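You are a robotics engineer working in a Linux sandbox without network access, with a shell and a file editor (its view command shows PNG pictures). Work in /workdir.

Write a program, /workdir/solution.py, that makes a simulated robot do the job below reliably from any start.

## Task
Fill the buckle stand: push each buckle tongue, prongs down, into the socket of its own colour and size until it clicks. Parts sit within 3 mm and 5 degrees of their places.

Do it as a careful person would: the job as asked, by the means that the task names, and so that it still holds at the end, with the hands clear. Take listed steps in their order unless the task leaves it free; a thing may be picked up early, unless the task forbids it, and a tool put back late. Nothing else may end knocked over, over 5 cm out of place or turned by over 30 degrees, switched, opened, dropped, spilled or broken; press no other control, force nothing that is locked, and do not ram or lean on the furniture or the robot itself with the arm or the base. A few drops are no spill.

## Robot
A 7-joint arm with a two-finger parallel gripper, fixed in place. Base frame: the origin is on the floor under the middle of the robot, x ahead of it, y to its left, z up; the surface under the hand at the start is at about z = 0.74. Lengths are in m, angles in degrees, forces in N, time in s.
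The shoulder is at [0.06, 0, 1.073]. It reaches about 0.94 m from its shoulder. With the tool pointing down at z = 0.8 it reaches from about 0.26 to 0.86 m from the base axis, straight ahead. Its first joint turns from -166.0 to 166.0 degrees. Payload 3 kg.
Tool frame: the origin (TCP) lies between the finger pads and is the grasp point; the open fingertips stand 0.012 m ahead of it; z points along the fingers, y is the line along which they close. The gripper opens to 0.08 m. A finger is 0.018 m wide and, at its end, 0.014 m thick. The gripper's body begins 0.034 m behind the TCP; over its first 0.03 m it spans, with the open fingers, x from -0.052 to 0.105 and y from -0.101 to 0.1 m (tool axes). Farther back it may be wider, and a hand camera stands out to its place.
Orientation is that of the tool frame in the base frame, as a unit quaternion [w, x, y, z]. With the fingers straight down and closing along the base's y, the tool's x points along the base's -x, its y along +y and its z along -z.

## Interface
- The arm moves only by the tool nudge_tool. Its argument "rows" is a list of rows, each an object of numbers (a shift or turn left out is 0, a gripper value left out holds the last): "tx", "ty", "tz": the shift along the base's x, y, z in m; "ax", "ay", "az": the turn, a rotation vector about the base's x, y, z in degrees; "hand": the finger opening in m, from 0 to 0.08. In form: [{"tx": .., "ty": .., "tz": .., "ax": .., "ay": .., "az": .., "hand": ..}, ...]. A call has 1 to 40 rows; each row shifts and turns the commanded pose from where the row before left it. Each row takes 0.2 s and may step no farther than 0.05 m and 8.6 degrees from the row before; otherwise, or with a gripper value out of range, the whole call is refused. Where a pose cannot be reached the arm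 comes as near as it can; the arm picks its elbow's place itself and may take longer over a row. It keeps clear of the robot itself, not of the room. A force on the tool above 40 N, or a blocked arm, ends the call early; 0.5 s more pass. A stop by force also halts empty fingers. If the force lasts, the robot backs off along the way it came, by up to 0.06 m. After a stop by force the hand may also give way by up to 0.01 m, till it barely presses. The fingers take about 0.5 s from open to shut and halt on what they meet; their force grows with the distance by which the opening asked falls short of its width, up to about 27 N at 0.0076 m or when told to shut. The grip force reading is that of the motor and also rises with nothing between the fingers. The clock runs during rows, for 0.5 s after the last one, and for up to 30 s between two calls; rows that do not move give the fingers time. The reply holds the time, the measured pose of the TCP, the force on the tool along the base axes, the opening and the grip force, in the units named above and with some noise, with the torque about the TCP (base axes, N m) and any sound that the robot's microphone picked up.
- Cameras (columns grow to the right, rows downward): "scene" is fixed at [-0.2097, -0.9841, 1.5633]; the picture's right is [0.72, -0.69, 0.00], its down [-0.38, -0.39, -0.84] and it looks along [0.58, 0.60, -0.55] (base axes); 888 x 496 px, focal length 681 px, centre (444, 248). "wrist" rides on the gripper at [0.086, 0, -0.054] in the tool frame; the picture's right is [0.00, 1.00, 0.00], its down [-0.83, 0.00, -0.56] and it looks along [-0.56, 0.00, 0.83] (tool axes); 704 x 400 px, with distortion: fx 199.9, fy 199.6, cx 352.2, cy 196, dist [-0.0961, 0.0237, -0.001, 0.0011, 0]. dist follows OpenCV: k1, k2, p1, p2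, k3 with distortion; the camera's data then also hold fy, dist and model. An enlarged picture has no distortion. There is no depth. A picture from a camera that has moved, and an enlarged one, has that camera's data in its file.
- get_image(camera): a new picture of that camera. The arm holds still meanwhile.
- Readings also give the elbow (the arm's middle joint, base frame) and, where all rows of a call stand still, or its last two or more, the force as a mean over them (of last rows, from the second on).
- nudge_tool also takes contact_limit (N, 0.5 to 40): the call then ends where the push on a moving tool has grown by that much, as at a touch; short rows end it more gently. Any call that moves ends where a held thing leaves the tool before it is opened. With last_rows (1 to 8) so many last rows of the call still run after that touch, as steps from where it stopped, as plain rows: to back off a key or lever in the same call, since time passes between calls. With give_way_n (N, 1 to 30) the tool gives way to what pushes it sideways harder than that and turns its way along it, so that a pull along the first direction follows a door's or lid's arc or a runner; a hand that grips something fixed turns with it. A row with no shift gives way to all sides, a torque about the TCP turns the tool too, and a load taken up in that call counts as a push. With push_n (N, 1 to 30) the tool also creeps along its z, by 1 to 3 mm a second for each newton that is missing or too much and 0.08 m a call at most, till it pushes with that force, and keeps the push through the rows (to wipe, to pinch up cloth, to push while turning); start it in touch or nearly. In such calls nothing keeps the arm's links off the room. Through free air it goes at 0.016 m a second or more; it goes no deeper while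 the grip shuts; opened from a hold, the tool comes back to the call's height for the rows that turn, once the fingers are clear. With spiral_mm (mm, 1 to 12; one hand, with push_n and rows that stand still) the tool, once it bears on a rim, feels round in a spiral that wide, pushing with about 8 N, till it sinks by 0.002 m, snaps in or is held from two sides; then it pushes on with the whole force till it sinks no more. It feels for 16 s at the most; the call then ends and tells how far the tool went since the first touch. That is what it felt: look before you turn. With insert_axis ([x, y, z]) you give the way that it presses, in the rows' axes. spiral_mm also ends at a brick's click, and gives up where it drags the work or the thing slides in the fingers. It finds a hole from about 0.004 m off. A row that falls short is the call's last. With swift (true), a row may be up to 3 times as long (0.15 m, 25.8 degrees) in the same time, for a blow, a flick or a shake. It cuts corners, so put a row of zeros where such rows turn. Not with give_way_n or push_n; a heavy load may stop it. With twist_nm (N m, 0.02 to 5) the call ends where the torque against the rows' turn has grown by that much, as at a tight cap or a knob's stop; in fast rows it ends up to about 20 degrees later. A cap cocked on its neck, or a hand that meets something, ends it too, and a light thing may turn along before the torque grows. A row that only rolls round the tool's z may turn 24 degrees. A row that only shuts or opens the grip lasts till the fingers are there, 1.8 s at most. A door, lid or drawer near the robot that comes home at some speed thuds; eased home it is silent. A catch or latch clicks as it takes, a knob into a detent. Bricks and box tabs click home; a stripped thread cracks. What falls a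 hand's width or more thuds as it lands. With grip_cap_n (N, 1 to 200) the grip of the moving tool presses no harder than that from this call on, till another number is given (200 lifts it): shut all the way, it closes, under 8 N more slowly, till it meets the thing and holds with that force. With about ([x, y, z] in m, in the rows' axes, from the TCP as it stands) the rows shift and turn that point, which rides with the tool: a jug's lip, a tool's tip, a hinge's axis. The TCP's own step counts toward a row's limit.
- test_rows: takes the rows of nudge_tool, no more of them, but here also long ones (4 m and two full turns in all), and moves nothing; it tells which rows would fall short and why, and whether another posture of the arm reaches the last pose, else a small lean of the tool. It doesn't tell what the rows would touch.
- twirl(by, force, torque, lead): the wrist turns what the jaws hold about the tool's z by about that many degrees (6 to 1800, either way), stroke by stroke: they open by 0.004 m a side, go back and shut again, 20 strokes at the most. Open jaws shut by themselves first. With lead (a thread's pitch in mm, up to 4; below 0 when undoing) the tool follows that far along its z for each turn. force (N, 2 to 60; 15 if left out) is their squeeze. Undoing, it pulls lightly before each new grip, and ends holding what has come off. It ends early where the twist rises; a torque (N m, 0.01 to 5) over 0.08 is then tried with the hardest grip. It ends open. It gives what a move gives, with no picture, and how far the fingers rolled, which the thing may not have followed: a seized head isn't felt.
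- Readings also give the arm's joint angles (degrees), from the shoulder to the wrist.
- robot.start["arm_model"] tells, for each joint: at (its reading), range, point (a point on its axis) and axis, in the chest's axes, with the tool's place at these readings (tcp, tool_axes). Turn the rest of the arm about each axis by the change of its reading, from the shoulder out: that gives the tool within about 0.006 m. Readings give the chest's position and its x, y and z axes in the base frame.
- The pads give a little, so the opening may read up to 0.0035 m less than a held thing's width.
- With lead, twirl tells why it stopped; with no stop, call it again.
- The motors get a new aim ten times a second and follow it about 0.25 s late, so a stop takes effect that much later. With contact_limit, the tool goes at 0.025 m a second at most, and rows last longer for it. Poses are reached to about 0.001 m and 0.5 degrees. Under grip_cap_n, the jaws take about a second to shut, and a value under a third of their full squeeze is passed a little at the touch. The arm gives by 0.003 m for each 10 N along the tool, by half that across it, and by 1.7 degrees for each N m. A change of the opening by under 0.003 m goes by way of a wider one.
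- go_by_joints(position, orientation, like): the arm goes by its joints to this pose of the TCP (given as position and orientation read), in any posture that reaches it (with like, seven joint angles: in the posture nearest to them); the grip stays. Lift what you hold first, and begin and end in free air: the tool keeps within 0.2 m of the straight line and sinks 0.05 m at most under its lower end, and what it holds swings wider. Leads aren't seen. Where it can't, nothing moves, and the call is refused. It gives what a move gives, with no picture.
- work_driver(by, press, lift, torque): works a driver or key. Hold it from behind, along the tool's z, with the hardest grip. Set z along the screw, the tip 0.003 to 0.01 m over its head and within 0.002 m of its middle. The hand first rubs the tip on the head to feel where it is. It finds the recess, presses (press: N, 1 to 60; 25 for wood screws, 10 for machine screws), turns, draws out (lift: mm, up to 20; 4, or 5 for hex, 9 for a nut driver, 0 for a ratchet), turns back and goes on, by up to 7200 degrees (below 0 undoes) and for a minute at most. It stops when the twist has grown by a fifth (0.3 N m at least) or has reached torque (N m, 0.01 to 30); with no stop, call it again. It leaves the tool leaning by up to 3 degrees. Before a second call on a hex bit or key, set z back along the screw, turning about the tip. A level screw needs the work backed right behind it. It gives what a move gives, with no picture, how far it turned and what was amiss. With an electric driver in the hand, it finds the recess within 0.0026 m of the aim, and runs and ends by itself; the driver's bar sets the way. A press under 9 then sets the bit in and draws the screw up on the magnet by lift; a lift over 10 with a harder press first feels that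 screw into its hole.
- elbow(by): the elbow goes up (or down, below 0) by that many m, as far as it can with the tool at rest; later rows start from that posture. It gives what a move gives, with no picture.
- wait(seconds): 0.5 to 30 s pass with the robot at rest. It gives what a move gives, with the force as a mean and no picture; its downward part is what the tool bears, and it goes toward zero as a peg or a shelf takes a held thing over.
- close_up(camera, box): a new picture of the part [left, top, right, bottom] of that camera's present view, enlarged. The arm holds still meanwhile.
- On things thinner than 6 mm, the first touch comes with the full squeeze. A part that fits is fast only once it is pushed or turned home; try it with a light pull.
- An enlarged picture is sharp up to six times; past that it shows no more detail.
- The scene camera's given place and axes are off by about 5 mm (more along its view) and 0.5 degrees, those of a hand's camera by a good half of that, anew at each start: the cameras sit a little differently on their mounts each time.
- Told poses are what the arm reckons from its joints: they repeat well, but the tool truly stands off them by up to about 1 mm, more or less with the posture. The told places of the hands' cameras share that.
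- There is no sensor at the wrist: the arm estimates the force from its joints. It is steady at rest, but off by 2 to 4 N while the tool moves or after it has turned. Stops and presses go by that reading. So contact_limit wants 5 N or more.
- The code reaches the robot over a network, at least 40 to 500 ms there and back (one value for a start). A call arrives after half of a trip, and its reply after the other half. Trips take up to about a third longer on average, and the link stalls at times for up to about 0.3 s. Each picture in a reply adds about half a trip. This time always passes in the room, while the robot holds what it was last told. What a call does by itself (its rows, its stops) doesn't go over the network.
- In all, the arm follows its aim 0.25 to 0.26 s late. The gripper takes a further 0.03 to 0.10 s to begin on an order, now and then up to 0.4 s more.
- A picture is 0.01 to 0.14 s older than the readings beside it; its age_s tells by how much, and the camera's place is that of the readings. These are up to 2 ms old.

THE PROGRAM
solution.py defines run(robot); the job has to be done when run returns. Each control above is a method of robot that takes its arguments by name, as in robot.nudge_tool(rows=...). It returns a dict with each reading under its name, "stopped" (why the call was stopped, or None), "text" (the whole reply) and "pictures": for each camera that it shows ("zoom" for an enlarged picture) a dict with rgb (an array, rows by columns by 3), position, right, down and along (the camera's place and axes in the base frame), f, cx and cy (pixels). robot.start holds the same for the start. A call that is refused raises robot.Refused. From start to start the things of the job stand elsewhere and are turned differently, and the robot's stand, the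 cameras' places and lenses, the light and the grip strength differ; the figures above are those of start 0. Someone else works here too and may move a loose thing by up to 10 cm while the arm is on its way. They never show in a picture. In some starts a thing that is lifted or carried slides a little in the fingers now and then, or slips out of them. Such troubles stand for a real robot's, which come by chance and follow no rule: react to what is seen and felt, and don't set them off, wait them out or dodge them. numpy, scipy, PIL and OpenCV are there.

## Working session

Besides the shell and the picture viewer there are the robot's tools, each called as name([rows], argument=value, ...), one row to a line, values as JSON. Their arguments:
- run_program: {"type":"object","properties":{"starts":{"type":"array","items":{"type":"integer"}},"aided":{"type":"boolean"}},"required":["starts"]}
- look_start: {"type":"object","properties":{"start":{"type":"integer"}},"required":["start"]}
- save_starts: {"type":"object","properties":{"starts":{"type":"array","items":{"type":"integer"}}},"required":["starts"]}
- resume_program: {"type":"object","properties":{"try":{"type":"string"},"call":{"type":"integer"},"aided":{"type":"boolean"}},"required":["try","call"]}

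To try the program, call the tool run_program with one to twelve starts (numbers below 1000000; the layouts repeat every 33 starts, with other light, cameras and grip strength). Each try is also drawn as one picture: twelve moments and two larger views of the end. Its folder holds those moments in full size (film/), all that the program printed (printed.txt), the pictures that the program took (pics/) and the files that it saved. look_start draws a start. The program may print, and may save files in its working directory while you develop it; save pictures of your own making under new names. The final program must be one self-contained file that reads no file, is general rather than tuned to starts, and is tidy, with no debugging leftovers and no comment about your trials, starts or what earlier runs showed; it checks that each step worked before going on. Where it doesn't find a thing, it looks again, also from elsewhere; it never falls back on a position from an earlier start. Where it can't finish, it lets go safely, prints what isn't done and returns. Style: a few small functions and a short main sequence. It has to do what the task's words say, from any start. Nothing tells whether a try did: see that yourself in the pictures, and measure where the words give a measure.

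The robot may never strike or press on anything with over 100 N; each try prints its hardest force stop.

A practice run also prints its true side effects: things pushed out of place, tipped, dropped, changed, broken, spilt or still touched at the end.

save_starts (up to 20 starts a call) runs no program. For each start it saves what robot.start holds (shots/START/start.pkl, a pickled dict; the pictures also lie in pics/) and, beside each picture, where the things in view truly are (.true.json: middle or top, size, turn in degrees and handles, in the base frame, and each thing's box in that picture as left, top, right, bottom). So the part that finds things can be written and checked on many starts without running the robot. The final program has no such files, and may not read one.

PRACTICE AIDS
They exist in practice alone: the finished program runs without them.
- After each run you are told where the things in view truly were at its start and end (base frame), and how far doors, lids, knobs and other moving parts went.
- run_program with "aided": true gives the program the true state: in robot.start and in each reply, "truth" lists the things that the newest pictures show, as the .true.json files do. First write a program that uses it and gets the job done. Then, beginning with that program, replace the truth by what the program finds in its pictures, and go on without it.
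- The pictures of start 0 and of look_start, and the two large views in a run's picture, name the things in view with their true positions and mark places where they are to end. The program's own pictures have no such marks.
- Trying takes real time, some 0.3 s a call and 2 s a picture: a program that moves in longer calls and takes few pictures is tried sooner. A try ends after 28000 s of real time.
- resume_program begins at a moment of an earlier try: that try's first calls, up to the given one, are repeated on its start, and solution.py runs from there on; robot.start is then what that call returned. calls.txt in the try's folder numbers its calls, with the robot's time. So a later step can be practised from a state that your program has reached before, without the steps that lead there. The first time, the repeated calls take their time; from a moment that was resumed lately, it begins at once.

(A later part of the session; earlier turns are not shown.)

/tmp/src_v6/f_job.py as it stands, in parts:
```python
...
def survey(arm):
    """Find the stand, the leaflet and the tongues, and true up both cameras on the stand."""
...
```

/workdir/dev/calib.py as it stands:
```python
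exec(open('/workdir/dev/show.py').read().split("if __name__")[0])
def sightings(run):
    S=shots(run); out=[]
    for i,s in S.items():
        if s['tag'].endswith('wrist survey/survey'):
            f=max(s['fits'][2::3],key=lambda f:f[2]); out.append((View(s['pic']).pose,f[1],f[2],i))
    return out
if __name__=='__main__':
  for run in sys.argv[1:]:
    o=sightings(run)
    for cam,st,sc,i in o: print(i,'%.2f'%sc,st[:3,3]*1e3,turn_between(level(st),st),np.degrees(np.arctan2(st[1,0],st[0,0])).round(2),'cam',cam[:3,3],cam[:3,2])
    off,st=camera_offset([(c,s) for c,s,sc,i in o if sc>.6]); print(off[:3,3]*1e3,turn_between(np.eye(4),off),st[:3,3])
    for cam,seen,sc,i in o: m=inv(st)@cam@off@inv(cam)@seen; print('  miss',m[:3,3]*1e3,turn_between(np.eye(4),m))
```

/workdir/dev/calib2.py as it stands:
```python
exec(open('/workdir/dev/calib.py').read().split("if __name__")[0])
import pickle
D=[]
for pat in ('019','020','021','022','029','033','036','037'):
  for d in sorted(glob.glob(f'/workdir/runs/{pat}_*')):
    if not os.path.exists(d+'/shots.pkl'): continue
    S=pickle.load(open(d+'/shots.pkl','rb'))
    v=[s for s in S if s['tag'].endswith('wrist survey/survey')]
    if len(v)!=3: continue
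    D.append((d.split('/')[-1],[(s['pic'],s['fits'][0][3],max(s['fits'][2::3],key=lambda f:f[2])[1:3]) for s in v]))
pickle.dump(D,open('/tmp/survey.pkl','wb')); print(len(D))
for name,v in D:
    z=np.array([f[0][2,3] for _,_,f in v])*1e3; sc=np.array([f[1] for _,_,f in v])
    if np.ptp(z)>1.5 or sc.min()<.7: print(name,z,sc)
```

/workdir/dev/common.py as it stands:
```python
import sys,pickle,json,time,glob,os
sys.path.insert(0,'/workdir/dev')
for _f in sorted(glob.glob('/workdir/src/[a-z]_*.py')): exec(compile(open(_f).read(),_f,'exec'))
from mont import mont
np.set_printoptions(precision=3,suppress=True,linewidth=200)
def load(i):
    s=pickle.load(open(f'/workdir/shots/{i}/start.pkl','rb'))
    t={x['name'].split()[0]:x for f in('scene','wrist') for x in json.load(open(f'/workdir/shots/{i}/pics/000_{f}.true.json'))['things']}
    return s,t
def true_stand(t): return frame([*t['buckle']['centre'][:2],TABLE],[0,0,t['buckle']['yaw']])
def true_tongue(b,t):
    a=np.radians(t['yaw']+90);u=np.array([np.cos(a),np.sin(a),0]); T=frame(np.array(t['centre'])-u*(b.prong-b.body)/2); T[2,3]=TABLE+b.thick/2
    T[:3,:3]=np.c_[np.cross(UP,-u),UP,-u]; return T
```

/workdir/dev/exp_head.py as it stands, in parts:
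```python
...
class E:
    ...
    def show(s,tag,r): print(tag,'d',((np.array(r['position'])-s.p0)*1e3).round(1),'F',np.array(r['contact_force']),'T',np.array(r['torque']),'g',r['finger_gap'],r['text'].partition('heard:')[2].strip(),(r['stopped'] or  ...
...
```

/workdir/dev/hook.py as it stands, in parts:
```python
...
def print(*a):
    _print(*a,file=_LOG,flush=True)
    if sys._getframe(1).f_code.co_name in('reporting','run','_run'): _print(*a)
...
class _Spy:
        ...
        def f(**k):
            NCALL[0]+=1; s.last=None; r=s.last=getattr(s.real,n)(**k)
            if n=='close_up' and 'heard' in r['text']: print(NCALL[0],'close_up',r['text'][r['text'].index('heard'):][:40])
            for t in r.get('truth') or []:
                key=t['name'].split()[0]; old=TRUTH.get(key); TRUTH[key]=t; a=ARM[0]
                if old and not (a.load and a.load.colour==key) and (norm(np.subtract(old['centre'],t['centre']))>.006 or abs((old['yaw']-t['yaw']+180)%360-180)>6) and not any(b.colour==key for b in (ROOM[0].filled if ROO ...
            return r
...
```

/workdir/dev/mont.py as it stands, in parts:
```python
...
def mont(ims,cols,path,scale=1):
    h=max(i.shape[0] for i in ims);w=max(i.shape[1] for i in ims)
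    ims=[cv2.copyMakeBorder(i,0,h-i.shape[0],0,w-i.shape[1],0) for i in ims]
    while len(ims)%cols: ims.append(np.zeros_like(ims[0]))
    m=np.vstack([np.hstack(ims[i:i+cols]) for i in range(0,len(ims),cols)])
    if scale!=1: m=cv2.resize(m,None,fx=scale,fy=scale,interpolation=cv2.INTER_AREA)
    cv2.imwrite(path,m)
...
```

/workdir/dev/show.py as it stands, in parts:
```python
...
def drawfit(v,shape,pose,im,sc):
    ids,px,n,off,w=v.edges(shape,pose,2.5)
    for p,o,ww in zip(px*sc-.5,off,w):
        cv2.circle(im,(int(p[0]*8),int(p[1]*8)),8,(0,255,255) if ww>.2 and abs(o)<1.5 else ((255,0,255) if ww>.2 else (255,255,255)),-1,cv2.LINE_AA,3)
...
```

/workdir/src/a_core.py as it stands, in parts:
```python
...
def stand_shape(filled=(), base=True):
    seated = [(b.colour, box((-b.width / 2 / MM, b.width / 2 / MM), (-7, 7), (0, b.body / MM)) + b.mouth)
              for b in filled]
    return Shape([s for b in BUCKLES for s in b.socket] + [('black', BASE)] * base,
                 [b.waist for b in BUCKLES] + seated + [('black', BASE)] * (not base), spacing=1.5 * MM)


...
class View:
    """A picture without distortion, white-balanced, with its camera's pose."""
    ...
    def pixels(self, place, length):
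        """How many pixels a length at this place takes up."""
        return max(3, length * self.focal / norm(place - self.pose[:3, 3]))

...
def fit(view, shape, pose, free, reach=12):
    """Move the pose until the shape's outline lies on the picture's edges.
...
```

```bash
cd /workdir && cat dev/synth.py; ls dev; sed -i "1s/.*/exec(open('\/workdir\/dev\/show.py').read().split('if __na'+'me__')[0])/" dev/calib2.py; python dev/calib2.py
```

```text
exec(open('/workdir/dev/common.py').read())
L=pickle.load(open('dev/layouts.pkl','rb'))
def gap(A,B): return max((np.c_[P[:,:2],np.ones(len(P))]@ConvexHull(Q[:,:2]).equations.T).min(0).max() for P,Q in((A,B),(B,A)))
def jitter(T,rng,d,a,about=None):
    c=T[:3,3] if about is None else about
    return frame(c+np.r_[rng.uniform(-d,d,2),0],UP*rng.uniform(-a,a))@frame(-c)@T
def synth(seed,moved=0):
    rng=np.random.default_rng(seed); pick=lambda:L[rng.integers(33)]
    A=pick(); leaf=jitter(A['leaf'],rng,.03,3)
    while True:
        st=jitter(pick()['stand'],rng,.01,3)
        if gap(apply(st,BASE),LEAFLET)>.016: break
    T={}
    for b in BUCKLES:
        for n in range(2000):
            t=jitter(pick()['tong'][b.colour],rng,.03+moved,15); P=apply(t,b.tongue.corners)
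            if gap(P,apply(st,BASE))>.022 and gap(P,LEAFLET)>.025 and all(gap(P,apply(u,c.tongue.corners))>.018 for c,u in T.items()) and .35<norm(apply(leaf@t,b.middle)[:2]) and norm(apply(leaf@t,b.middle)-(.06,0,1.073))<.947 and -.32<apply(t,b.middle)[1]<.1: break
        T[b]=t
    room=Room(leaf@st,leaf)
    for b in BUCKLES: room.loose[b]=leaf@T[b]; room.seen_table.append(apply(room.loose[b],b.tongue.corners))
    return Kinematics(A['start']),room,np.array(A['start']['joint angles'])
def do(k,room,q,b,out):
    for rep in range(4):
        tool,op,post=plan_pick(k,room,b); held=inv(tool)@room.loose[b]
        path=route(k,room,q,post,hand_spheres(op)); out.append(f"pick sk{np.degrees(np.arccos(min(1,abs(held[1,0])))):.0f} op{op*1000:.0f} cl{room.clearance(b,.1)(descent(tool,op))*1000:.0f} {np.degrees(np.arcsin(tool[2,0])):.0f}"); q=path[-1]
        hand=np.vstack([hand_spheres(op),[*apply(held,b.middle),0.035]])
        post=socket_approaches(k,room,b,held)
        if post: break
        lay=plan_lay_down(k,room,b,held,op)
        path=route(k,room,q,lay,hand,b); out.append("LAY"); q=path[-1]; room.loose[b]=raised(k.forward(q[None])[0][0],-LIFT)@held
    path=route(k,room,q,post,hand,b); out.append(f"ins h{k.forward(path)[0][:,2,3].max()-TABLE:.2f}"); del room.loose[b]; room.filled.append(b)
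    return path[-1]
if __name__=='__main__':
  for i in eval(sys.argv[1]):
    k,room,q=synth(i); 
    try:
        for across,turn in ((-0.05,-50),(0,0),(0.05,50)):
            q=route(k,room,q,k.postures(room.leaflet @ frame((across, -0.16, 0.2), UP * (turn - 90)) @ frame(turn=(180, 0, 0))),hand_spheres(.08))[-1]
    except Trouble as e: print(i,'FAIL lookout',across,turn)
    for rnd,bs in enumerate(([b for b in BUCKLES if hemmed_in(k,room,b)],BUCKLES,BUCKLES)):
      for b in bs:
        if b in room.filled: continue
        out=['FIRST']*(rnd==0);t0=time.time(); p=apply(room.loose[b],b.middle)
        try: q=do(k,room,q,b,out)
        except Trouble as e: out.append(('FAIL ' if rnd==2 else 'LATER ')+str(e)+f' r{norm(p[:2]):.2f} at {apply(inv(room.leaflet),p)[:2]}')
        print(i,b.colour,'%.1fs'%(time.time()-t0),' | '.join(out),flush=True)
base.py
build.sh
bundle.py
calib.py
calib2.py
common.py
ends.py
eng.py
exp.py
exp_head.py
fit_stand.py
fit_tongue.py
handgeo.py
hook.py
inject.py
kin.py
layouts.pkl
laystats.py
leaf.py
leaflets.pkl
lean_test.py
margins.py
mkresume.py
mont.py
moved.py
moves.py
ortho.py
outl.py
plantest.py
plotlay.py
presses.py
pt.sh
reach.py
reach2.py
regress.py
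regress2.py
rest_test.py
resume_tail.py
selfcol.py
sheet.py
sheet0.png
sheet1.png
sheet2.png
show.py
showfits.py
st.sh
sum.sh
synth.py
t.png
t1.py
t2.png
t2.py
t3.py
t4.py
t5.py
t6.py
t7.py
t8.py
tongue_x.npy
why.py
79
019_start12 [739.678 738.133 736.966] [0.965 0.907 0.902]
019_start17 [735.79  736.472 733.984] [0.782 0.812 0.588]
019_start21 [741.154 739.925 739.517] [0.88  0.884 0.87 ]
019_start38 [743.041 743.824 739.591] [0.958 0.884 0.831]
019_start41 [736.92  738.202 738.392] [0.909 0.863 0.669]
019_start46 [739.383 737.886 737.572] [0.96  0.945 0.891]
020_start55 [736.749 737.101 734.672] [0.873 0.935 0.842]
021_start13 [738.772 737.741 737.256] [0.887 0.862 0.849]
021_start17 [735.861 736.52  734.137] [0.791 0.809 0.605]
021_start3 [737.212 737.198 735.513] [0.878 0.823 0.698]
021_start5 [736.203 737.211 737.744] [0.959 0.848 0.834]
022_start1 [737.154 736.398 735.638] [0.909 0.896 0.91 ]
022_start8 [739.493 740.269 740.491] [0.808 0.725 0.576]
029_start118 [741.996 742.948 739.267] [0.522 0.807 0.425]
029_start124 [732.615 733.21  734.494] [0.933 0.912 0.98 ]
036_start314 [742.741 742.665 740.118] [0.888 0.95  0.773]
036_start319 [735.776 736.925 734.191] [0.909 0.95  0.833]
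037_start324 [743.798 743.428 729.621] [0.944 0.918 0.726]
037_start328 [742.763 741.87  740.939] [0.723 0.865 0.825]
037_start331 [738.47  737.209 736.609] [0.842 0.887 0.882]
037_start347 [742.63  743.51  741.717] [0.889 0.941 0.737]
```

```bash
cd /workdir && cat > dev/calib3.py <<'EOF'
exec(open('/workdir/dev/show.py').read().split('if __na'+'me__')[0])
D=pickle.load(open('/tmp/survey.pkl','rb')); sh=stand_shape(); ims=[]
for name,v in D:
    z=np.array([f[0][2,3] for _,_,f in v])*1e3; sc=np.array([f[1] for _,_,f in v])
    if np.ptp(z)<2.3: continue
    ref=v[int(sc.argmax())][2][0]
    for k,(pic,guess,(P,s)) in enumerate(v):
        if k==sc.argmax() or abs(P[2,3]-ref[2,3])<.002: continue
        pic={**pic,'rgb':cv2.imdecode(pic['rgb'],1)}; view=View(pic); out=[]
        for reaches in ((0.015,0.006,0.003),(0.006,0.003),(0.003,0.003)):
            Q=ref
            for r in reaches: Q,sq=fit(view,sh,Q,(10,10,4,.3,.3,2),view.pixels(Q[:3,3],r))
            out.append(f'{(Q-ref)[2,3]*1e3:.1f}/{sq:.2f}')
        print(name,k,f'was {(P-ref)[2,3]*1e3:.1f}/{s:.2f}',out)
        if name[4:] in('start324','start38','start118','start319'):
            kk=1.1*704/pic['rgb'].shape[1]; im=cv2.resize(pic['rgb'][...,::-1],None,fx=kk,fy=kk,interpolation=cv2.INTER_CUBIC); drawfit(view,sh,Q,im,kk); ims.append(im)
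mont(ims,2,'/workdir/dev/t.png')
EOF
python dev/calib3.py
```

```text
019_start12 2 was -2.7/0.90 ['-2.7/0.89', '-2.7/0.88', '-2.7/0.88']
019_start17 2 was -2.5/0.59 ['-2.3/0.60', '0.3/0.61', '0.3/0.61']
019_start38 2 was -3.4/0.83 ['-0.8/0.47', '-0.8/0.47', '-0.8/0.47']
020_start55 2 was -2.4/0.84 ['-2.2/0.82', '-2.1/0.83', '-2.1/0.83']
021_start17 2 was -2.4/0.60 ['-2.2/0.61', '0.5/0.63', '0.5/0.63']
029_start118 2 was -3.7/0.42 ['1.7/0.66', '1.0/0.65', '0.9/0.65']
036_start314 2 was -2.5/0.77 ['-2.5/0.77', '-2.5/0.77', '-2.5/0.77']
036_start319 2 was -2.7/0.83 ['-2.5/0.85', '-2.3/0.83', '0.9/0.86']
037_start324 2 was -14.2/0.73 ['0.1/0.73', '-0.9/0.27', '-0.9/0.27']
```

View /workdir/dev/t.png

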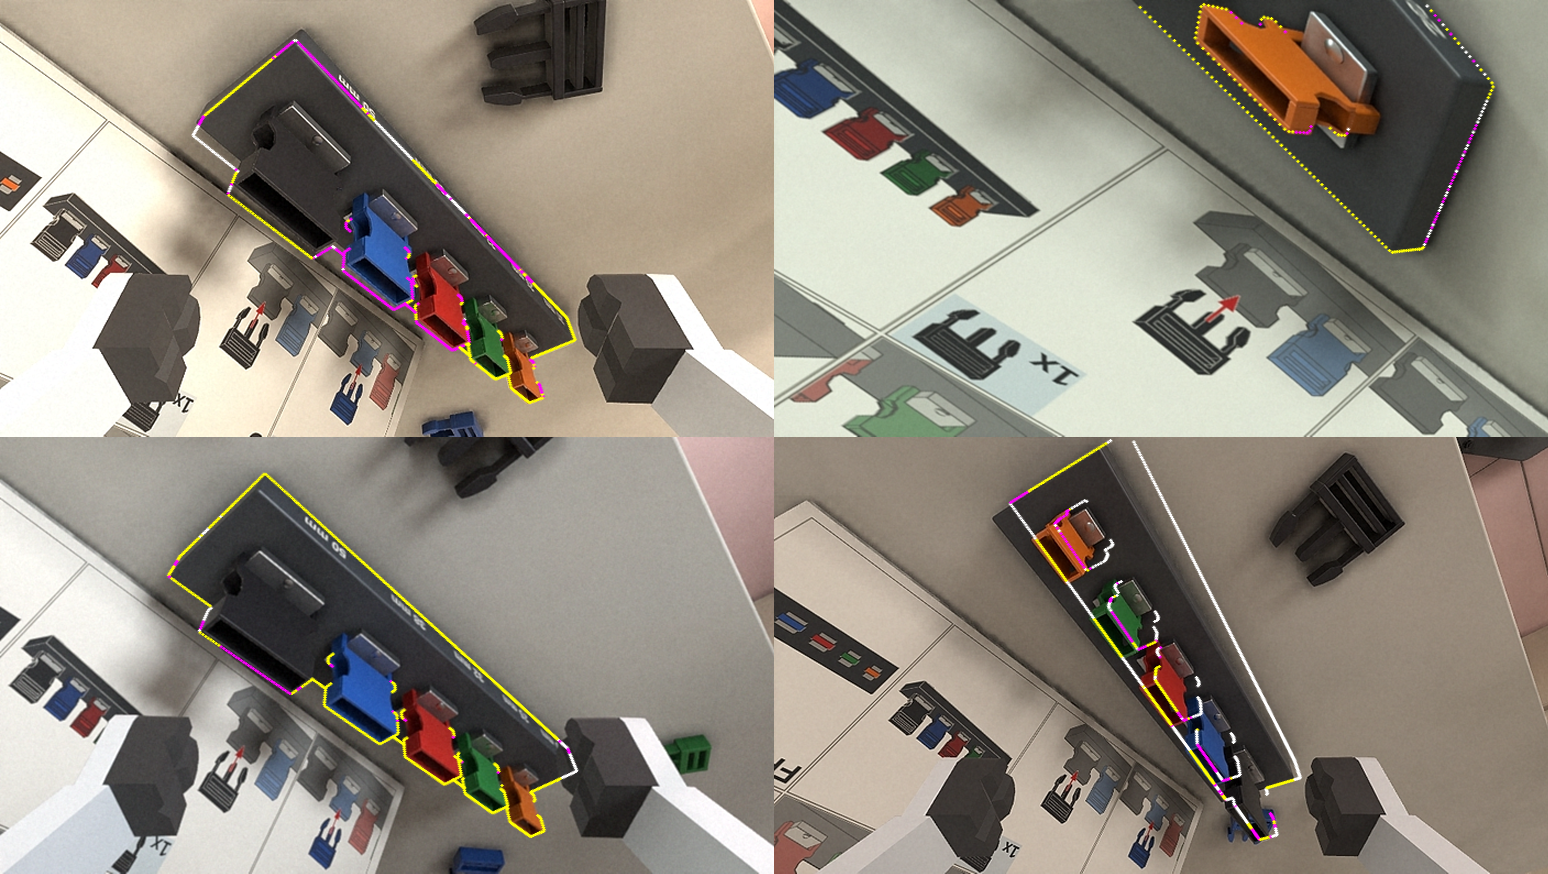

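```bash
cd /workdir; cat src/a_core.py src/b_find.py
```

```text
"""Fill the buckle stand.

The tongues lie flat and have to go in prongs down.  Each is gripped across its body with the
hand leaning 45 degrees, so that a quarter turn sets it upright with the hand leaning clear of the
stand.  Tongue and socket are then measured in the same hand-camera pictures, by fitting their
outlines, and the tongue is pushed home.  Poses are 4 x 4 matrices; lengths are in metres.
"""
import contextlib
import copy
import itertools

import cv2
import numpy as np
from scipy.ndimage import gaussian_filter1d, map_coordinates
from scipy.optimize import least_squares
from scipy.spatial import ConvexHull
from scipy.spatial.transform import Rotation

MM = 0.001
TABLE = 0.74
LIFT = 0.05  # the hand comes straight down from this height, and goes back up to it
ROUNDS, TRIES = 2, 4
# The ways to grip a resting tongue, the best first; see grasp().
LEANS = (45, 50, 38, 32, 0, 15, 25, -15, -25)
SKEWS = (0, 90, 15, -15, 75, -75, 30, -30, 60, -60, 45, -45)
PLAYS = ((9, 9), (5, 5), (5, 21), (21, 5))
UP = np.array([0.0, 0.0, 1.0])
inv, norm = np.linalg.inv, np.linalg.norm


class Trouble(Exception):
    """A step did not work."""


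class Refusal(Trouble):
    """The robot refused a call."""


@contextlib.contextmanager
def reporting(subject):
    """Print a trouble and go on."""
    try:
        yield
    except Trouble as trouble:
        print(f'{subject}: {trouble}')


# ---------------------------------------------------------------- geometry

def frame(place=(0, 0, 0), turn=(0, 0, 0)):
    """The pose at a place, turned by a rotation vector in degrees."""
    pose = np.eye(4)
    pose[:3, :3] = cv2.Rodrigues(np.radians(np.array(turn, float)))[0]
    pose[:3, 3] = place
    return pose


def pose_from(place, axes):
    pose = frame(place)
    pose[:3, :3] = Rotation.from_matrix(np.transpose(axes)).as_matrix()
    return pose


def apply(pose, points):
    return np.asarray(points) @ pose[:3, :3].T + pose[:3, 3]


def placed(pose, spheres):
    return np.c_[apply(pose, spheres[:, :3]), spheres[:, 3]]


def raised(pose, height):
    return frame(UP * height) @ pose


def turn_between(a, b):
    """The rotation vector, in base axes and degrees, that takes pose a to pose b."""
    return Rotation.from_matrix(b[:3, :3] @ a[:3, :3].T).as_rotvec(degrees=True)


def near(a, b, distance, angle):
    return norm((a - b)[:3, 3]) < distance and norm(turn_between(a, b)) < angle


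def level(pose, height=TABLE):
    """The pose without its tilt, at this height."""
    return frame((*pose[:2, 3], height), UP * np.degrees(np.arctan2(pose[1, 0], pose[0, 0])))


def box(x, y, z):
    """The corners of a box with limits in mm."""
    return np.array(list(itertools.product(x, y, z))) * MM


def slab(outline, half):
    """The corners of a plate with an (x, z) outline and a half thickness in mm."""
    return np.array([(x, y, z) for x, z in outline for y in (-half, half)]) * MM


class Shape:
    """Convex solids (colour, corners), with points along the edges of the traced ones.

    A face seen at a glancing angle, with a sine under the gloss, mirrors its surroundings and counts as not seen.
    It takes an outline of some least length to tell the shape from other things.
    """

    def __init__(self, traced, plain=(), spacing=MM, gloss=0, least=0):
        self.solids, self.gloss, self.fewest = list(traced) + list(plain), gloss, least / spacing
        self.corners = np.vstack([corners for _, corners in self.solids])
        hulls = [ConvexHull(corners) for _, corners in self.solids]
        self.faces = [np.unique(hull.equations.round(7), axis=0) for hull in hulls]
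        rows = []
        for index, hull in enumerate(hulls[:len(traced)]):
            for face, slot in np.ndindex(hull.neighbors.shape):
                other = hull.neighbors[face, slot]
                one, two = hull.equations[[face, other], :3]
                if other > face and one @ two < 0.9999:
                    a, b = hull.points[np.delete(hull.simplices[face], slot)]
                    count = int(norm(b - a) / spacing)
                    rows += [[index, *(a + (b - a) * (k + 0.5) / count), *(b - a), *one, *two]
                             for k in range(count)]
        rows = np.array(rows)
        self.owner = rows[:, 0].astype(int)
        self.points, self.along, self.one, self.two = np.split(rows[:, 1:], 4, axis=1)
        self.colours = np.array([colour for colour, _ in self.solids])[self.owner]

    def outline(self, eye):
        """The edge points where a colour ends as seen from the eye, and their outward directions."""
        rays = self.points - eye
        one, two = (-(rays * n).sum(1) / norm(rays, axis=1) for n in (self.one, self.two))
        ids = np.flatnonzero((np.maximum(one, two) > 1.3 * self.gloss) & (np.minimum(one, two) < self.gloss))
        front = np.where((one > two)[ids, None], self.one[ids], self.two[ids])
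        back = (self.one + self.two)[ids] - front
        back -= front * (back * front).sum(1)[:, None]
        out = np.cross(rays[ids], self.along[ids])
        out *= (np.sign((out * back).sum(1)) / norm(out, axis=1))[:, None]
        rays, seen = rays[ids] + out * 0.6 * MM, np.ones(len(ids), bool)
        for index, faces in enumerate(self.faces):
            slope = rays @ faces[:, :3].T + 1e-12
            hit = -(faces[:, :3] @ eye + faces[:, 3]) / slope
            enter = np.where(slope < 0, hit, -np.inf).max(1)
            crossed = (enter < np.where(slope > 0, hit, np.inf).min(1)) & (self.owner[ids] != index)
            seen &= ~(crossed & ((enter < 1.002) | (self.colours[ids] == self.solids[index][0])))
        return ids[seen], out[seen]


# ---------------------------------------------------------------- the parts

class Buckle:
    """One buckle size.  Tongue axes: x across, y through, z from the shoulder away from the prongs."""

    def __init__(self, colour, width, slot):
        k, h = (width - 40) / 18, width / 2
        self.colour, self.width = colour, width * MM
        half, body, prong, barb = 6.25 + 0.93 * k, 24.2 + 2.4 * k, 30 + 8.4 * k, 12.95 + 3.5 * k
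        rim, wall = 72.7 + 9.4 * k, 6.7 + 1.15 * k
        self.thick, self.body, self.prong = (13.5 + 2 * k) * MM, body * MM, prong * MM
        self.mouth, self.middle = np.array([slot, 0, rim]) * MM, UP * (body - prong) / 2 * MM
        guide = [(2.56 + 0.8 * k, 1), (2.56 + 0.8 * k, -23.15 - 6.6 * k), (1.17 + 0.4 * k, -25.85 - 7.2 * k)]
        stem = [(h - 2.72, 1), (h - 5.6, 1), (h - 5.26, -barb - 1), (h - 2.72, -barb - 1)]
        head = [(h - 5.26, -barb), (h - 0.46, -14.25 - 3.9 * k), (h - 0.58, -19.55 - 5.35 * k),
                (h - 3.38, -26 - 7.3 * k), (h - 5.95, -prong), (h - 8.95 - 1.3 * k, -prong),
                (h - 8.2 - 1.1 * k, -17.85 - 4.7 * k)]
        side = [box((h - 3.9, h), (-half, half), (0, body)), slab(stem, 3.95 + 0.8 * k), slab(head, 3.95 + 0.8 * k)]
        solids = [box((-h, h), (-half, half), (0, 6.1)), box((-h, h), (-half, half), (body - 4.2, body)),
                  box((2 - h, h - 2), (-5.7, 5.7), (11.35 + 1.2 * k, 15.6 + k)),
                  slab(guide + [(-x, z) for x, z in guide], 4.2 + k)] + side + [s * (-1, 1, 1) for s in side]
        solids = [(colour, s * (1 - 0.55 / width)) for s in solids]  # rounded edges make the outline a little smaller
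        self.tongue = Shape(solids, spacing=0.8 * MM, gloss=0.25, least=3.3 * self.width)
        across, through, waist = (slot - h + 0.3, slot + h - 0.3), (-wall, wall), h - 4 - 0.6 * k
        self.socket = [(colour, box(across, through, z)) for z in ((60.4 + 5.9 * k, rim), (38.2, 43))]
        self.waist = (colour, box((slot - waist, slot + waist), through, (24, rim - 10)))

    def column(self, filled):
        """The corners of a box around the socket, and around its tongue once that is in."""
        half, top = self.width / 2 / MM, (self.mouth[2] + self.body * filled) / MM
        return box((-half, half), (-8, 8), (0, top)) + self.mouth * (1, 0, 0)


BUCKLES = [Buckle('orange', 28, -132.5), Buckle('green', 33, -80), Buckle('red', 40, -21.5),
           Buckle('blue', 46, 43.5), Buckle('black', 58, 117.5)]
FLAT = frame(turn=(90, 0, 0))
# How a tongue may rest: flat, on its side or an end, or leaning on something.  With each go the play of the fit,
# the number of headings to try and the credit that a match gets.
RESTS = [(FLAT, (4, 1.5, 4, 0.3, 6, 0.3), 6, 1), (frame(turn=(0, 90, 0)), (1.5, 4, 4, 6, 0.3, 0.3), 3, 0.75)]
RESTS += [(frame(turn=(turn, 0, 0)), (4, 4, 1.5, 0.3, 0.3, 6), 2, 0.75) for turn in (0, 180)]
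RESTS += [(frame(turn=np.array(axis) * turn) @ FLAT, (3, 1.5, 3, 8, 6, 8), 2, 0.7)
          for axis in ((1, 0, 0), (0, 1, 0)) for turn in (30, -30)]
BASE = box((-164.2, 164.2), (-39.4, 39.4), (3, 24))
SHADED_BASE = box((-169, 169), (-44, 44), (0, 25))
LEAFLET = np.array([(x, y, z) for y, z in ((0, 2), (147, 265), (193, 0)) for x in (-210, 210)]) * MM
WALL = box((-2000, 2000), (195, 500), (-700, 1500))
TABLE_TOP = box((-2000, 2000), (-2000, 2000), (-100, 0))
ICONS = [('orange', -50.5, 212), ('green', 50.5, 212), ('red', 151.5, 212), ('blue', -151.5, 79),
         ('orange', -15, 265), ('green', 86, 265), ('red', 187, 265), ('blue', -116, 133)]


def stand_shape(filled=(), base=True):
    seated = [(b.colour, box((-b.width / 2 / MM, b.width / 2 / MM), (-7, 7), (0, b.body / MM)) + b.mouth)
              for b in filled]
    return Shape([s for b in BUCKLES for s in b.socket] + [('black', BASE)] * base,
                 [b.waist for b in BUCKLES] + seated + [('black', BASE)] * (not base), spacing=1.5 * MM)


# ---------------------------------------------------------------- pictures

TINTS = {'orange': (1, 0, -1), 'green': (-0.6, 1, -0.4), 'red': (1, -0.8, -0.2), 'blue': (-0.8, -0.2, 1)}
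HUES = {'orange': (22, 10, 0.5), 'green': (126, 25, 0.3), 'red': (1, 11, 0.45), 'blue': (222, 15, 0.4)}


class View:
    """A picture without distortion, white-balanced, with its camera's pose."""

    def __init__(self, picture, correction=np.eye(4)):
        self.pose = pose_from(picture['position'], [picture[axis] for axis in ('right', 'down', 'along')]) @ correction
        self.focal, self.centre = picture['f'], np.array([picture['cx'], picture['cy']])
        rgb = cv2.GaussianBlur(picture['rgb'].astype('f4'), (0, 0), 0.8)
        some = rgb[::4, ::4].reshape(-1, 3)
        paleness = 2 * some.min(1) - some.max(1)
        self.rgb = rgb * (0.6 / np.median(some[paleness >= np.percentile(paleness, 60)], axis=0).clip(1))
        self.light = self.rgb.mean(2)
        self.size = np.array(self.light.shape[::-1])
        self.maps = {}

    def strength(self, colour):
        """A map that is high on things of this colour, whatever their shading."""
        if colour not in self.maps:
            self.maps[colour] = (0.5 * (self.rgb @ np.float32(TINTS[colour])) / (self.light + 0.12)
                                 if colour in TINTS else -0.35 * np.log(self.light + 0.06))
        return self.maps[colour]

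    def mask(self, colour):
        """1 on the pixels of this colour, else 0."""
        hue, saturation, value = cv2.split(cv2.cvtColor(np.float32(self.rgb), cv2.COLOR_RGB2HSV))
        if colour not in HUES:
            return np.uint8((value < 0.24) & (saturation * value < 0.045))
        middle, spread, least = HUES[colour]
        return np.uint8((np.abs((hue - middle + 180) % 360 - 180) < spread) & (saturation > least)
                        & (saturation * value > 0.045))

    def patches(self, colour, height, hidden=()):
        """The place at this height, and the area, of each patch of a colour outside the hidden solids."""
        mask = cv2.morphologyEx(self.mask(colour), cv2.MORPH_CLOSE, np.ones((3, 3)))
        for corners in hidden:
            cv2.fillConvexPoly(mask, cv2.convexHull(np.int32(self.project(np.eye(4), corners))), 0)
        stats, centres = (part[1:] for part in cv2.connectedComponentsWithStats(mask)[2:])
        rays = np.c_[(centres + 0.5 - self.centre) / self.focal, np.ones(len(centres))] @ self.pose[:3, :3].T
        depths = (height - self.pose[2, 3]) / np.minimum(rays[:, 2], -1e-3)
        return zip(self.pose[:3, 3] + rays * depths[:, None], stats[:, 4] * (depths / self.focal) ** 2)

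    def sample(self, image, pose, points):
        return map_coordinates(image, self.project(pose, points).T[::-1] - 0.5, order=1, mode='nearest')

    def pixels(self, place, length):
        """How many pixels a length at this place takes up."""
        return max(3, length * self.focal / norm(place - self.pose[:3, 3]))

    def project(self, pose, points):
        seen = apply(inv(self.pose) @ pose, points)
        return seen[:, :2] / seen[:, 2:].clip(0.01) * self.focal + self.centre

    def shows(self, pose, points):
        """The share of the points that lie within the picture."""
        pixels = self.project(pose, points)
        return ((pixels > 0) & (pixels < self.size)).all(1).mean()

    def edges(self, shape, pose, reach):
        """For the outline's points: ids, pixels, normals, and the offset and weight of the edge found."""
        ids, out = shape.outline((inv(pose) @ self.pose)[:3, 3])
        pixels = self.project(pose, shape.points[ids])
        inside = ((pixels > 3) & (pixels < self.size - 3)).all(1)
        ids, out, pixels = ids[inside], out[inside], pixels[inside]
        normals = (self.project(pose, shape.points[ids] + shape.along[ids] * 0.001) - pixels)[:, ::-1] * (1, -1)
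        outward = self.project(pose, shape.points[ids] + out * 0.1 * MM) - pixels
        normals *= (np.sign((normals * outward).sum(1)) / norm(normals, axis=1).clip(1e-9))[:, None]
        steps = np.arange(-reach - 2, reach + 2.1, 0.5)
        probes = pixels[:, None] + steps[:, None] * normals[:, None] - 0.5
        profile = np.zeros(probes.shape[:2])
        for colour in set(shape.colours[ids]):
            own = shape.colours[ids] == colour
            profile[own] = map_coordinates(self.strength(colour), [probes[own, :, 1], probes[own, :, 0]],
                                           order=1, mode='nearest')
        fall = -2 * gaussian_filter1d(profile, 1.5, axis=1, order=1)
        before, here, after = fall[:, :-2], fall[:, 1:-1], fall[:, 2:]
        merit = ((here >= before) & (here > after)) * here.clip(0, 0.08) * np.exp(-0.5 * (steps[1:-1] / reach) ** 2)
        best = np.arange(len(ids)), merit.argmax(1)
        bend = np.minimum(before - 2 * here + after, -1e-9)[best]
        offsets = steps[1:-1][best[1]] + 0.25 * ((before - after)[best] / bend).clip(-1, 1)
        weights = ((here[best] - 0.01) / 0.04).clip(0, 1) * (merit[best] > 0)
        return ids, pixels, normals, offsets, weights


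def fit(view, shape, pose, free, reach=12):
    """Move the pose until the shape's outline lies on the picture's edges.

    free gives, per own axis of the shape, how far it may plausibly shift (mm) and turn (degrees);
    reach is the first search range in pixels.  Returns the pose and the share of the outline matched.
    """
    units, moved = np.array(free) * [MM, MM, MM, 1, 1, 1], np.zeros(6)
    nudges = [frame(step[:3], step[3:]) for step in np.diag(units) * 1e-3]
    for span in np.repeat(np.geomspace(reach, 2.5, 4), 3):
        ids, pixels, normals, offsets, weights = view.edges(shape, pose, span)
        if weights.sum() < 15:
            return pose, 0.0
        slopes = np.array([((view.project(pose @ nudge, shape.points[ids]) - pixels) * normals).sum(1) * 1e3
                           for nudge in nudges] + [np.full(len(ids), 0.5)]).T
        trust = weights / (1 + (offsets / (0.3 * span)) ** 2) / span ** 2
        step = np.linalg.solve(slopes.T @ (slopes * trust[:, None]) + np.eye(7),
                               slopes.T @ (trust * offsets) - np.r_[moved, 0])[:6]
        moved += step
        pose = pose @ frame((step * units)[:3], (step * units)[3:])
    return pose, np.sum((weights > 0.2) & (np.abs(offsets) < 1.5)) / max(len(ids), shape.fewest)


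def best(fits):
    return max(fits, key=lambda fitted: fitted[1])


def stand_guess(view):
    """A rough pose of the stand from its row of coloured sockets, or None."""
    coloured, best, best_score = BUCKLES[:4], None, 0.5
    masks = {b.colour: cv2.dilate(view.mask(b.colour), np.ones((3, 3))) for b in BUCKLES}
    marks = [(b.colour, box((-8, 0, 8), (0,), (-20, -12, -4)) + b.mouth) for b in BUCKLES]
    marks.append(('black', box(range(-150, 151, 30), (-30, 30), (20,))))
    spots = [(b, place) for b in coloured for place, area in view.patches(b.colour, TABLE + b.mouth[2] - 0.018)
             if 1e-4 < area < 5e-3]
    for (one, here), (two, there) in itertools.combinations(spots, 2):
        span, way = two.mouth[0] - one.mouth[0], (there - here)[:2]
        if span > 0 and abs(norm(way) - span) < 0.02:
            pose = frame((*(here + there)[:2] / 2, TABLE), UP * np.degrees(np.arctan2(way[1], way[0])))
            pose = pose @ frame((-(one.mouth[0] + two.mouth[0]) / 2, 0, 0))
            score = np.mean([view.sample(masks[colour], pose, points).mean() for colour, points in marks])
            if score > best_score:
                best, best_score = pose, score
    return best


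def leaflet_guess(view, front):
    """The pose of the leaflet's lower edge behind the stand, from its printed tongues, or None."""
    poses = np.array([front @ frame((x * MM, y * MM, 0), UP * turn) for x in range(-160, 161, 4)
                      for y in range(40, 161, 4) for turn in range(-25, 26)])
    matches = []
    for colour, across, up in ICONS:
        places = poses[:, :3] @ (across * MM, up * 0.488 * MM, (2 + up * 0.873) * MM, 1)
        matches.append(view.sample(cv2.GaussianBlur(view.strength(colour), (0, 0), 1.5), np.eye(4), places))
    scores = np.mean(np.sqrt(np.clip(matches, 0, 0.3)), axis=0)
    return poses[scores.argmax()] if scores.max() > 0.25 else None


def resting(buckle, rotation, place):
    """The tongue's pose with this rotation, on the table, its middle over the place."""
    pose = frame((*place[:2], 0)) @ rotation @ frame(-buckle.middle)
    return raised(pose, TABLE - apply(pose, buckle.tongue.corners)[:, 2].min())


def sharp(image):
    """The image without its soft shading."""
    return image - 0.9 * cv2.GaussianBlur(image, (0, 0), 3)


def silhouette_matches(view, buckle, place, rest):
    """Poses near the place of a tongue that rests this way up, the likeliest first."""
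    cell, eye, matches = 1.25 * MM, view.pose[:3, 3], []
    grid = place + np.c_[np.mgrid[-60:60, -60:60].T.reshape(-1, 2), np.zeros(14400)] * cell
    plan = sharp(np.float32(view.sample(view.strength(buckle.colour), np.eye(4), grid).reshape(120, 120)))
    for turn in range(0, 360, 10):
        pose, shadow = resting(buckle, frame(turn=UP * turn) @ rest, place), np.zeros((80, 80), 'f4')
        for _, corners in buckle.tongue.solids:
            rays = apply(pose, corners) - eye
            cells = (eye + rays * (place[2] - eye[2]) / rays[:, 2:] - place)[:, :2] / cell + 40
            cv2.fillConvexPoly(shadow, cv2.convexHull(np.int32(cells.round())), 1)
        _, likeness, _, (x, y) = cv2.minMaxLoc(cv2.matchTemplate(plan, sharp(shadow), cv2.TM_CCOEFF_NORMED))
        matches.append((likeness, frame(((x - 20) * cell, (y - 20) * cell, 0)) @ pose))
    return [pose for _, pose in sorted(matches, key=lambda match: -match[0])]


def tongue_guess(view, buckle, place):
    """The pose of a tongue that rests near the place, and the share of its outline that is matched."""
    fits, reach = [], view.pixels(place, 3 * MM)
    for rest, free, count, credit in RESTS:
        guesses = silhouette_matches(view, buckle, place, rest)[:count]
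        pose, _ = best(fit(view, buckle.tongue, guess, free, reach) for guess in guesses)
        pose, score = best(fit(view, buckle.tongue, pose @ frame(UP * z), free, reach) for z in (0, 0.004, -0.004))
        fits.append((pose, score * credit * view.shows(pose, buckle.tongue.corners) ** 0.3))
        if best(fits)[1] > 0.65:
            break
    return best(fits)


def stand_fit(view, guesses, filled=()):
    """The stand's pose, fitted from the best of some rough ones, and the share of its outline that is matched."""
    shape, fits = stand_shape(filled), [(None, 0)]
    for pose in [guess for guess in guesses if guess is not None]:
        for reach in (0.015, 0.006, 0.003):
            pose, score = fit(view, shape, pose, (10, 10, 4, 0.3, 0.3, 2), view.pixels(pose[:3, 3], reach))
        fits.append((pose, score))
    return best(fits)


def camera_offset(sightings):
    """How the camera sits off its given pose, and the stand's pose, from (camera, stand) pose pairs."""

    def poses(x):
        return frame(x[:3] * 3 * MM, x[3:6] * 0.3), level(sightings[0][1]) @ frame((x[6] * MM, x[7] * MM, 0), UP * x[8])

    def errors(x):
        offset, stand = poses(x)
        misses = [inv(stand) @ camera @ offset @ inv(camera) @ seen for camera, seen in sightings]
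        shifts = [miss[:3, 3] / (0.5 * MM) for miss in misses]
        turns = [turn_between(np.eye(4), miss) / (0.6, 0.2, 0.2) for miss in misses]
        return np.concatenate([x[:6]] + shifts + turns)

    return poses(least_squares(errors, np.zeros(9), loss='soft_l1').x)
```

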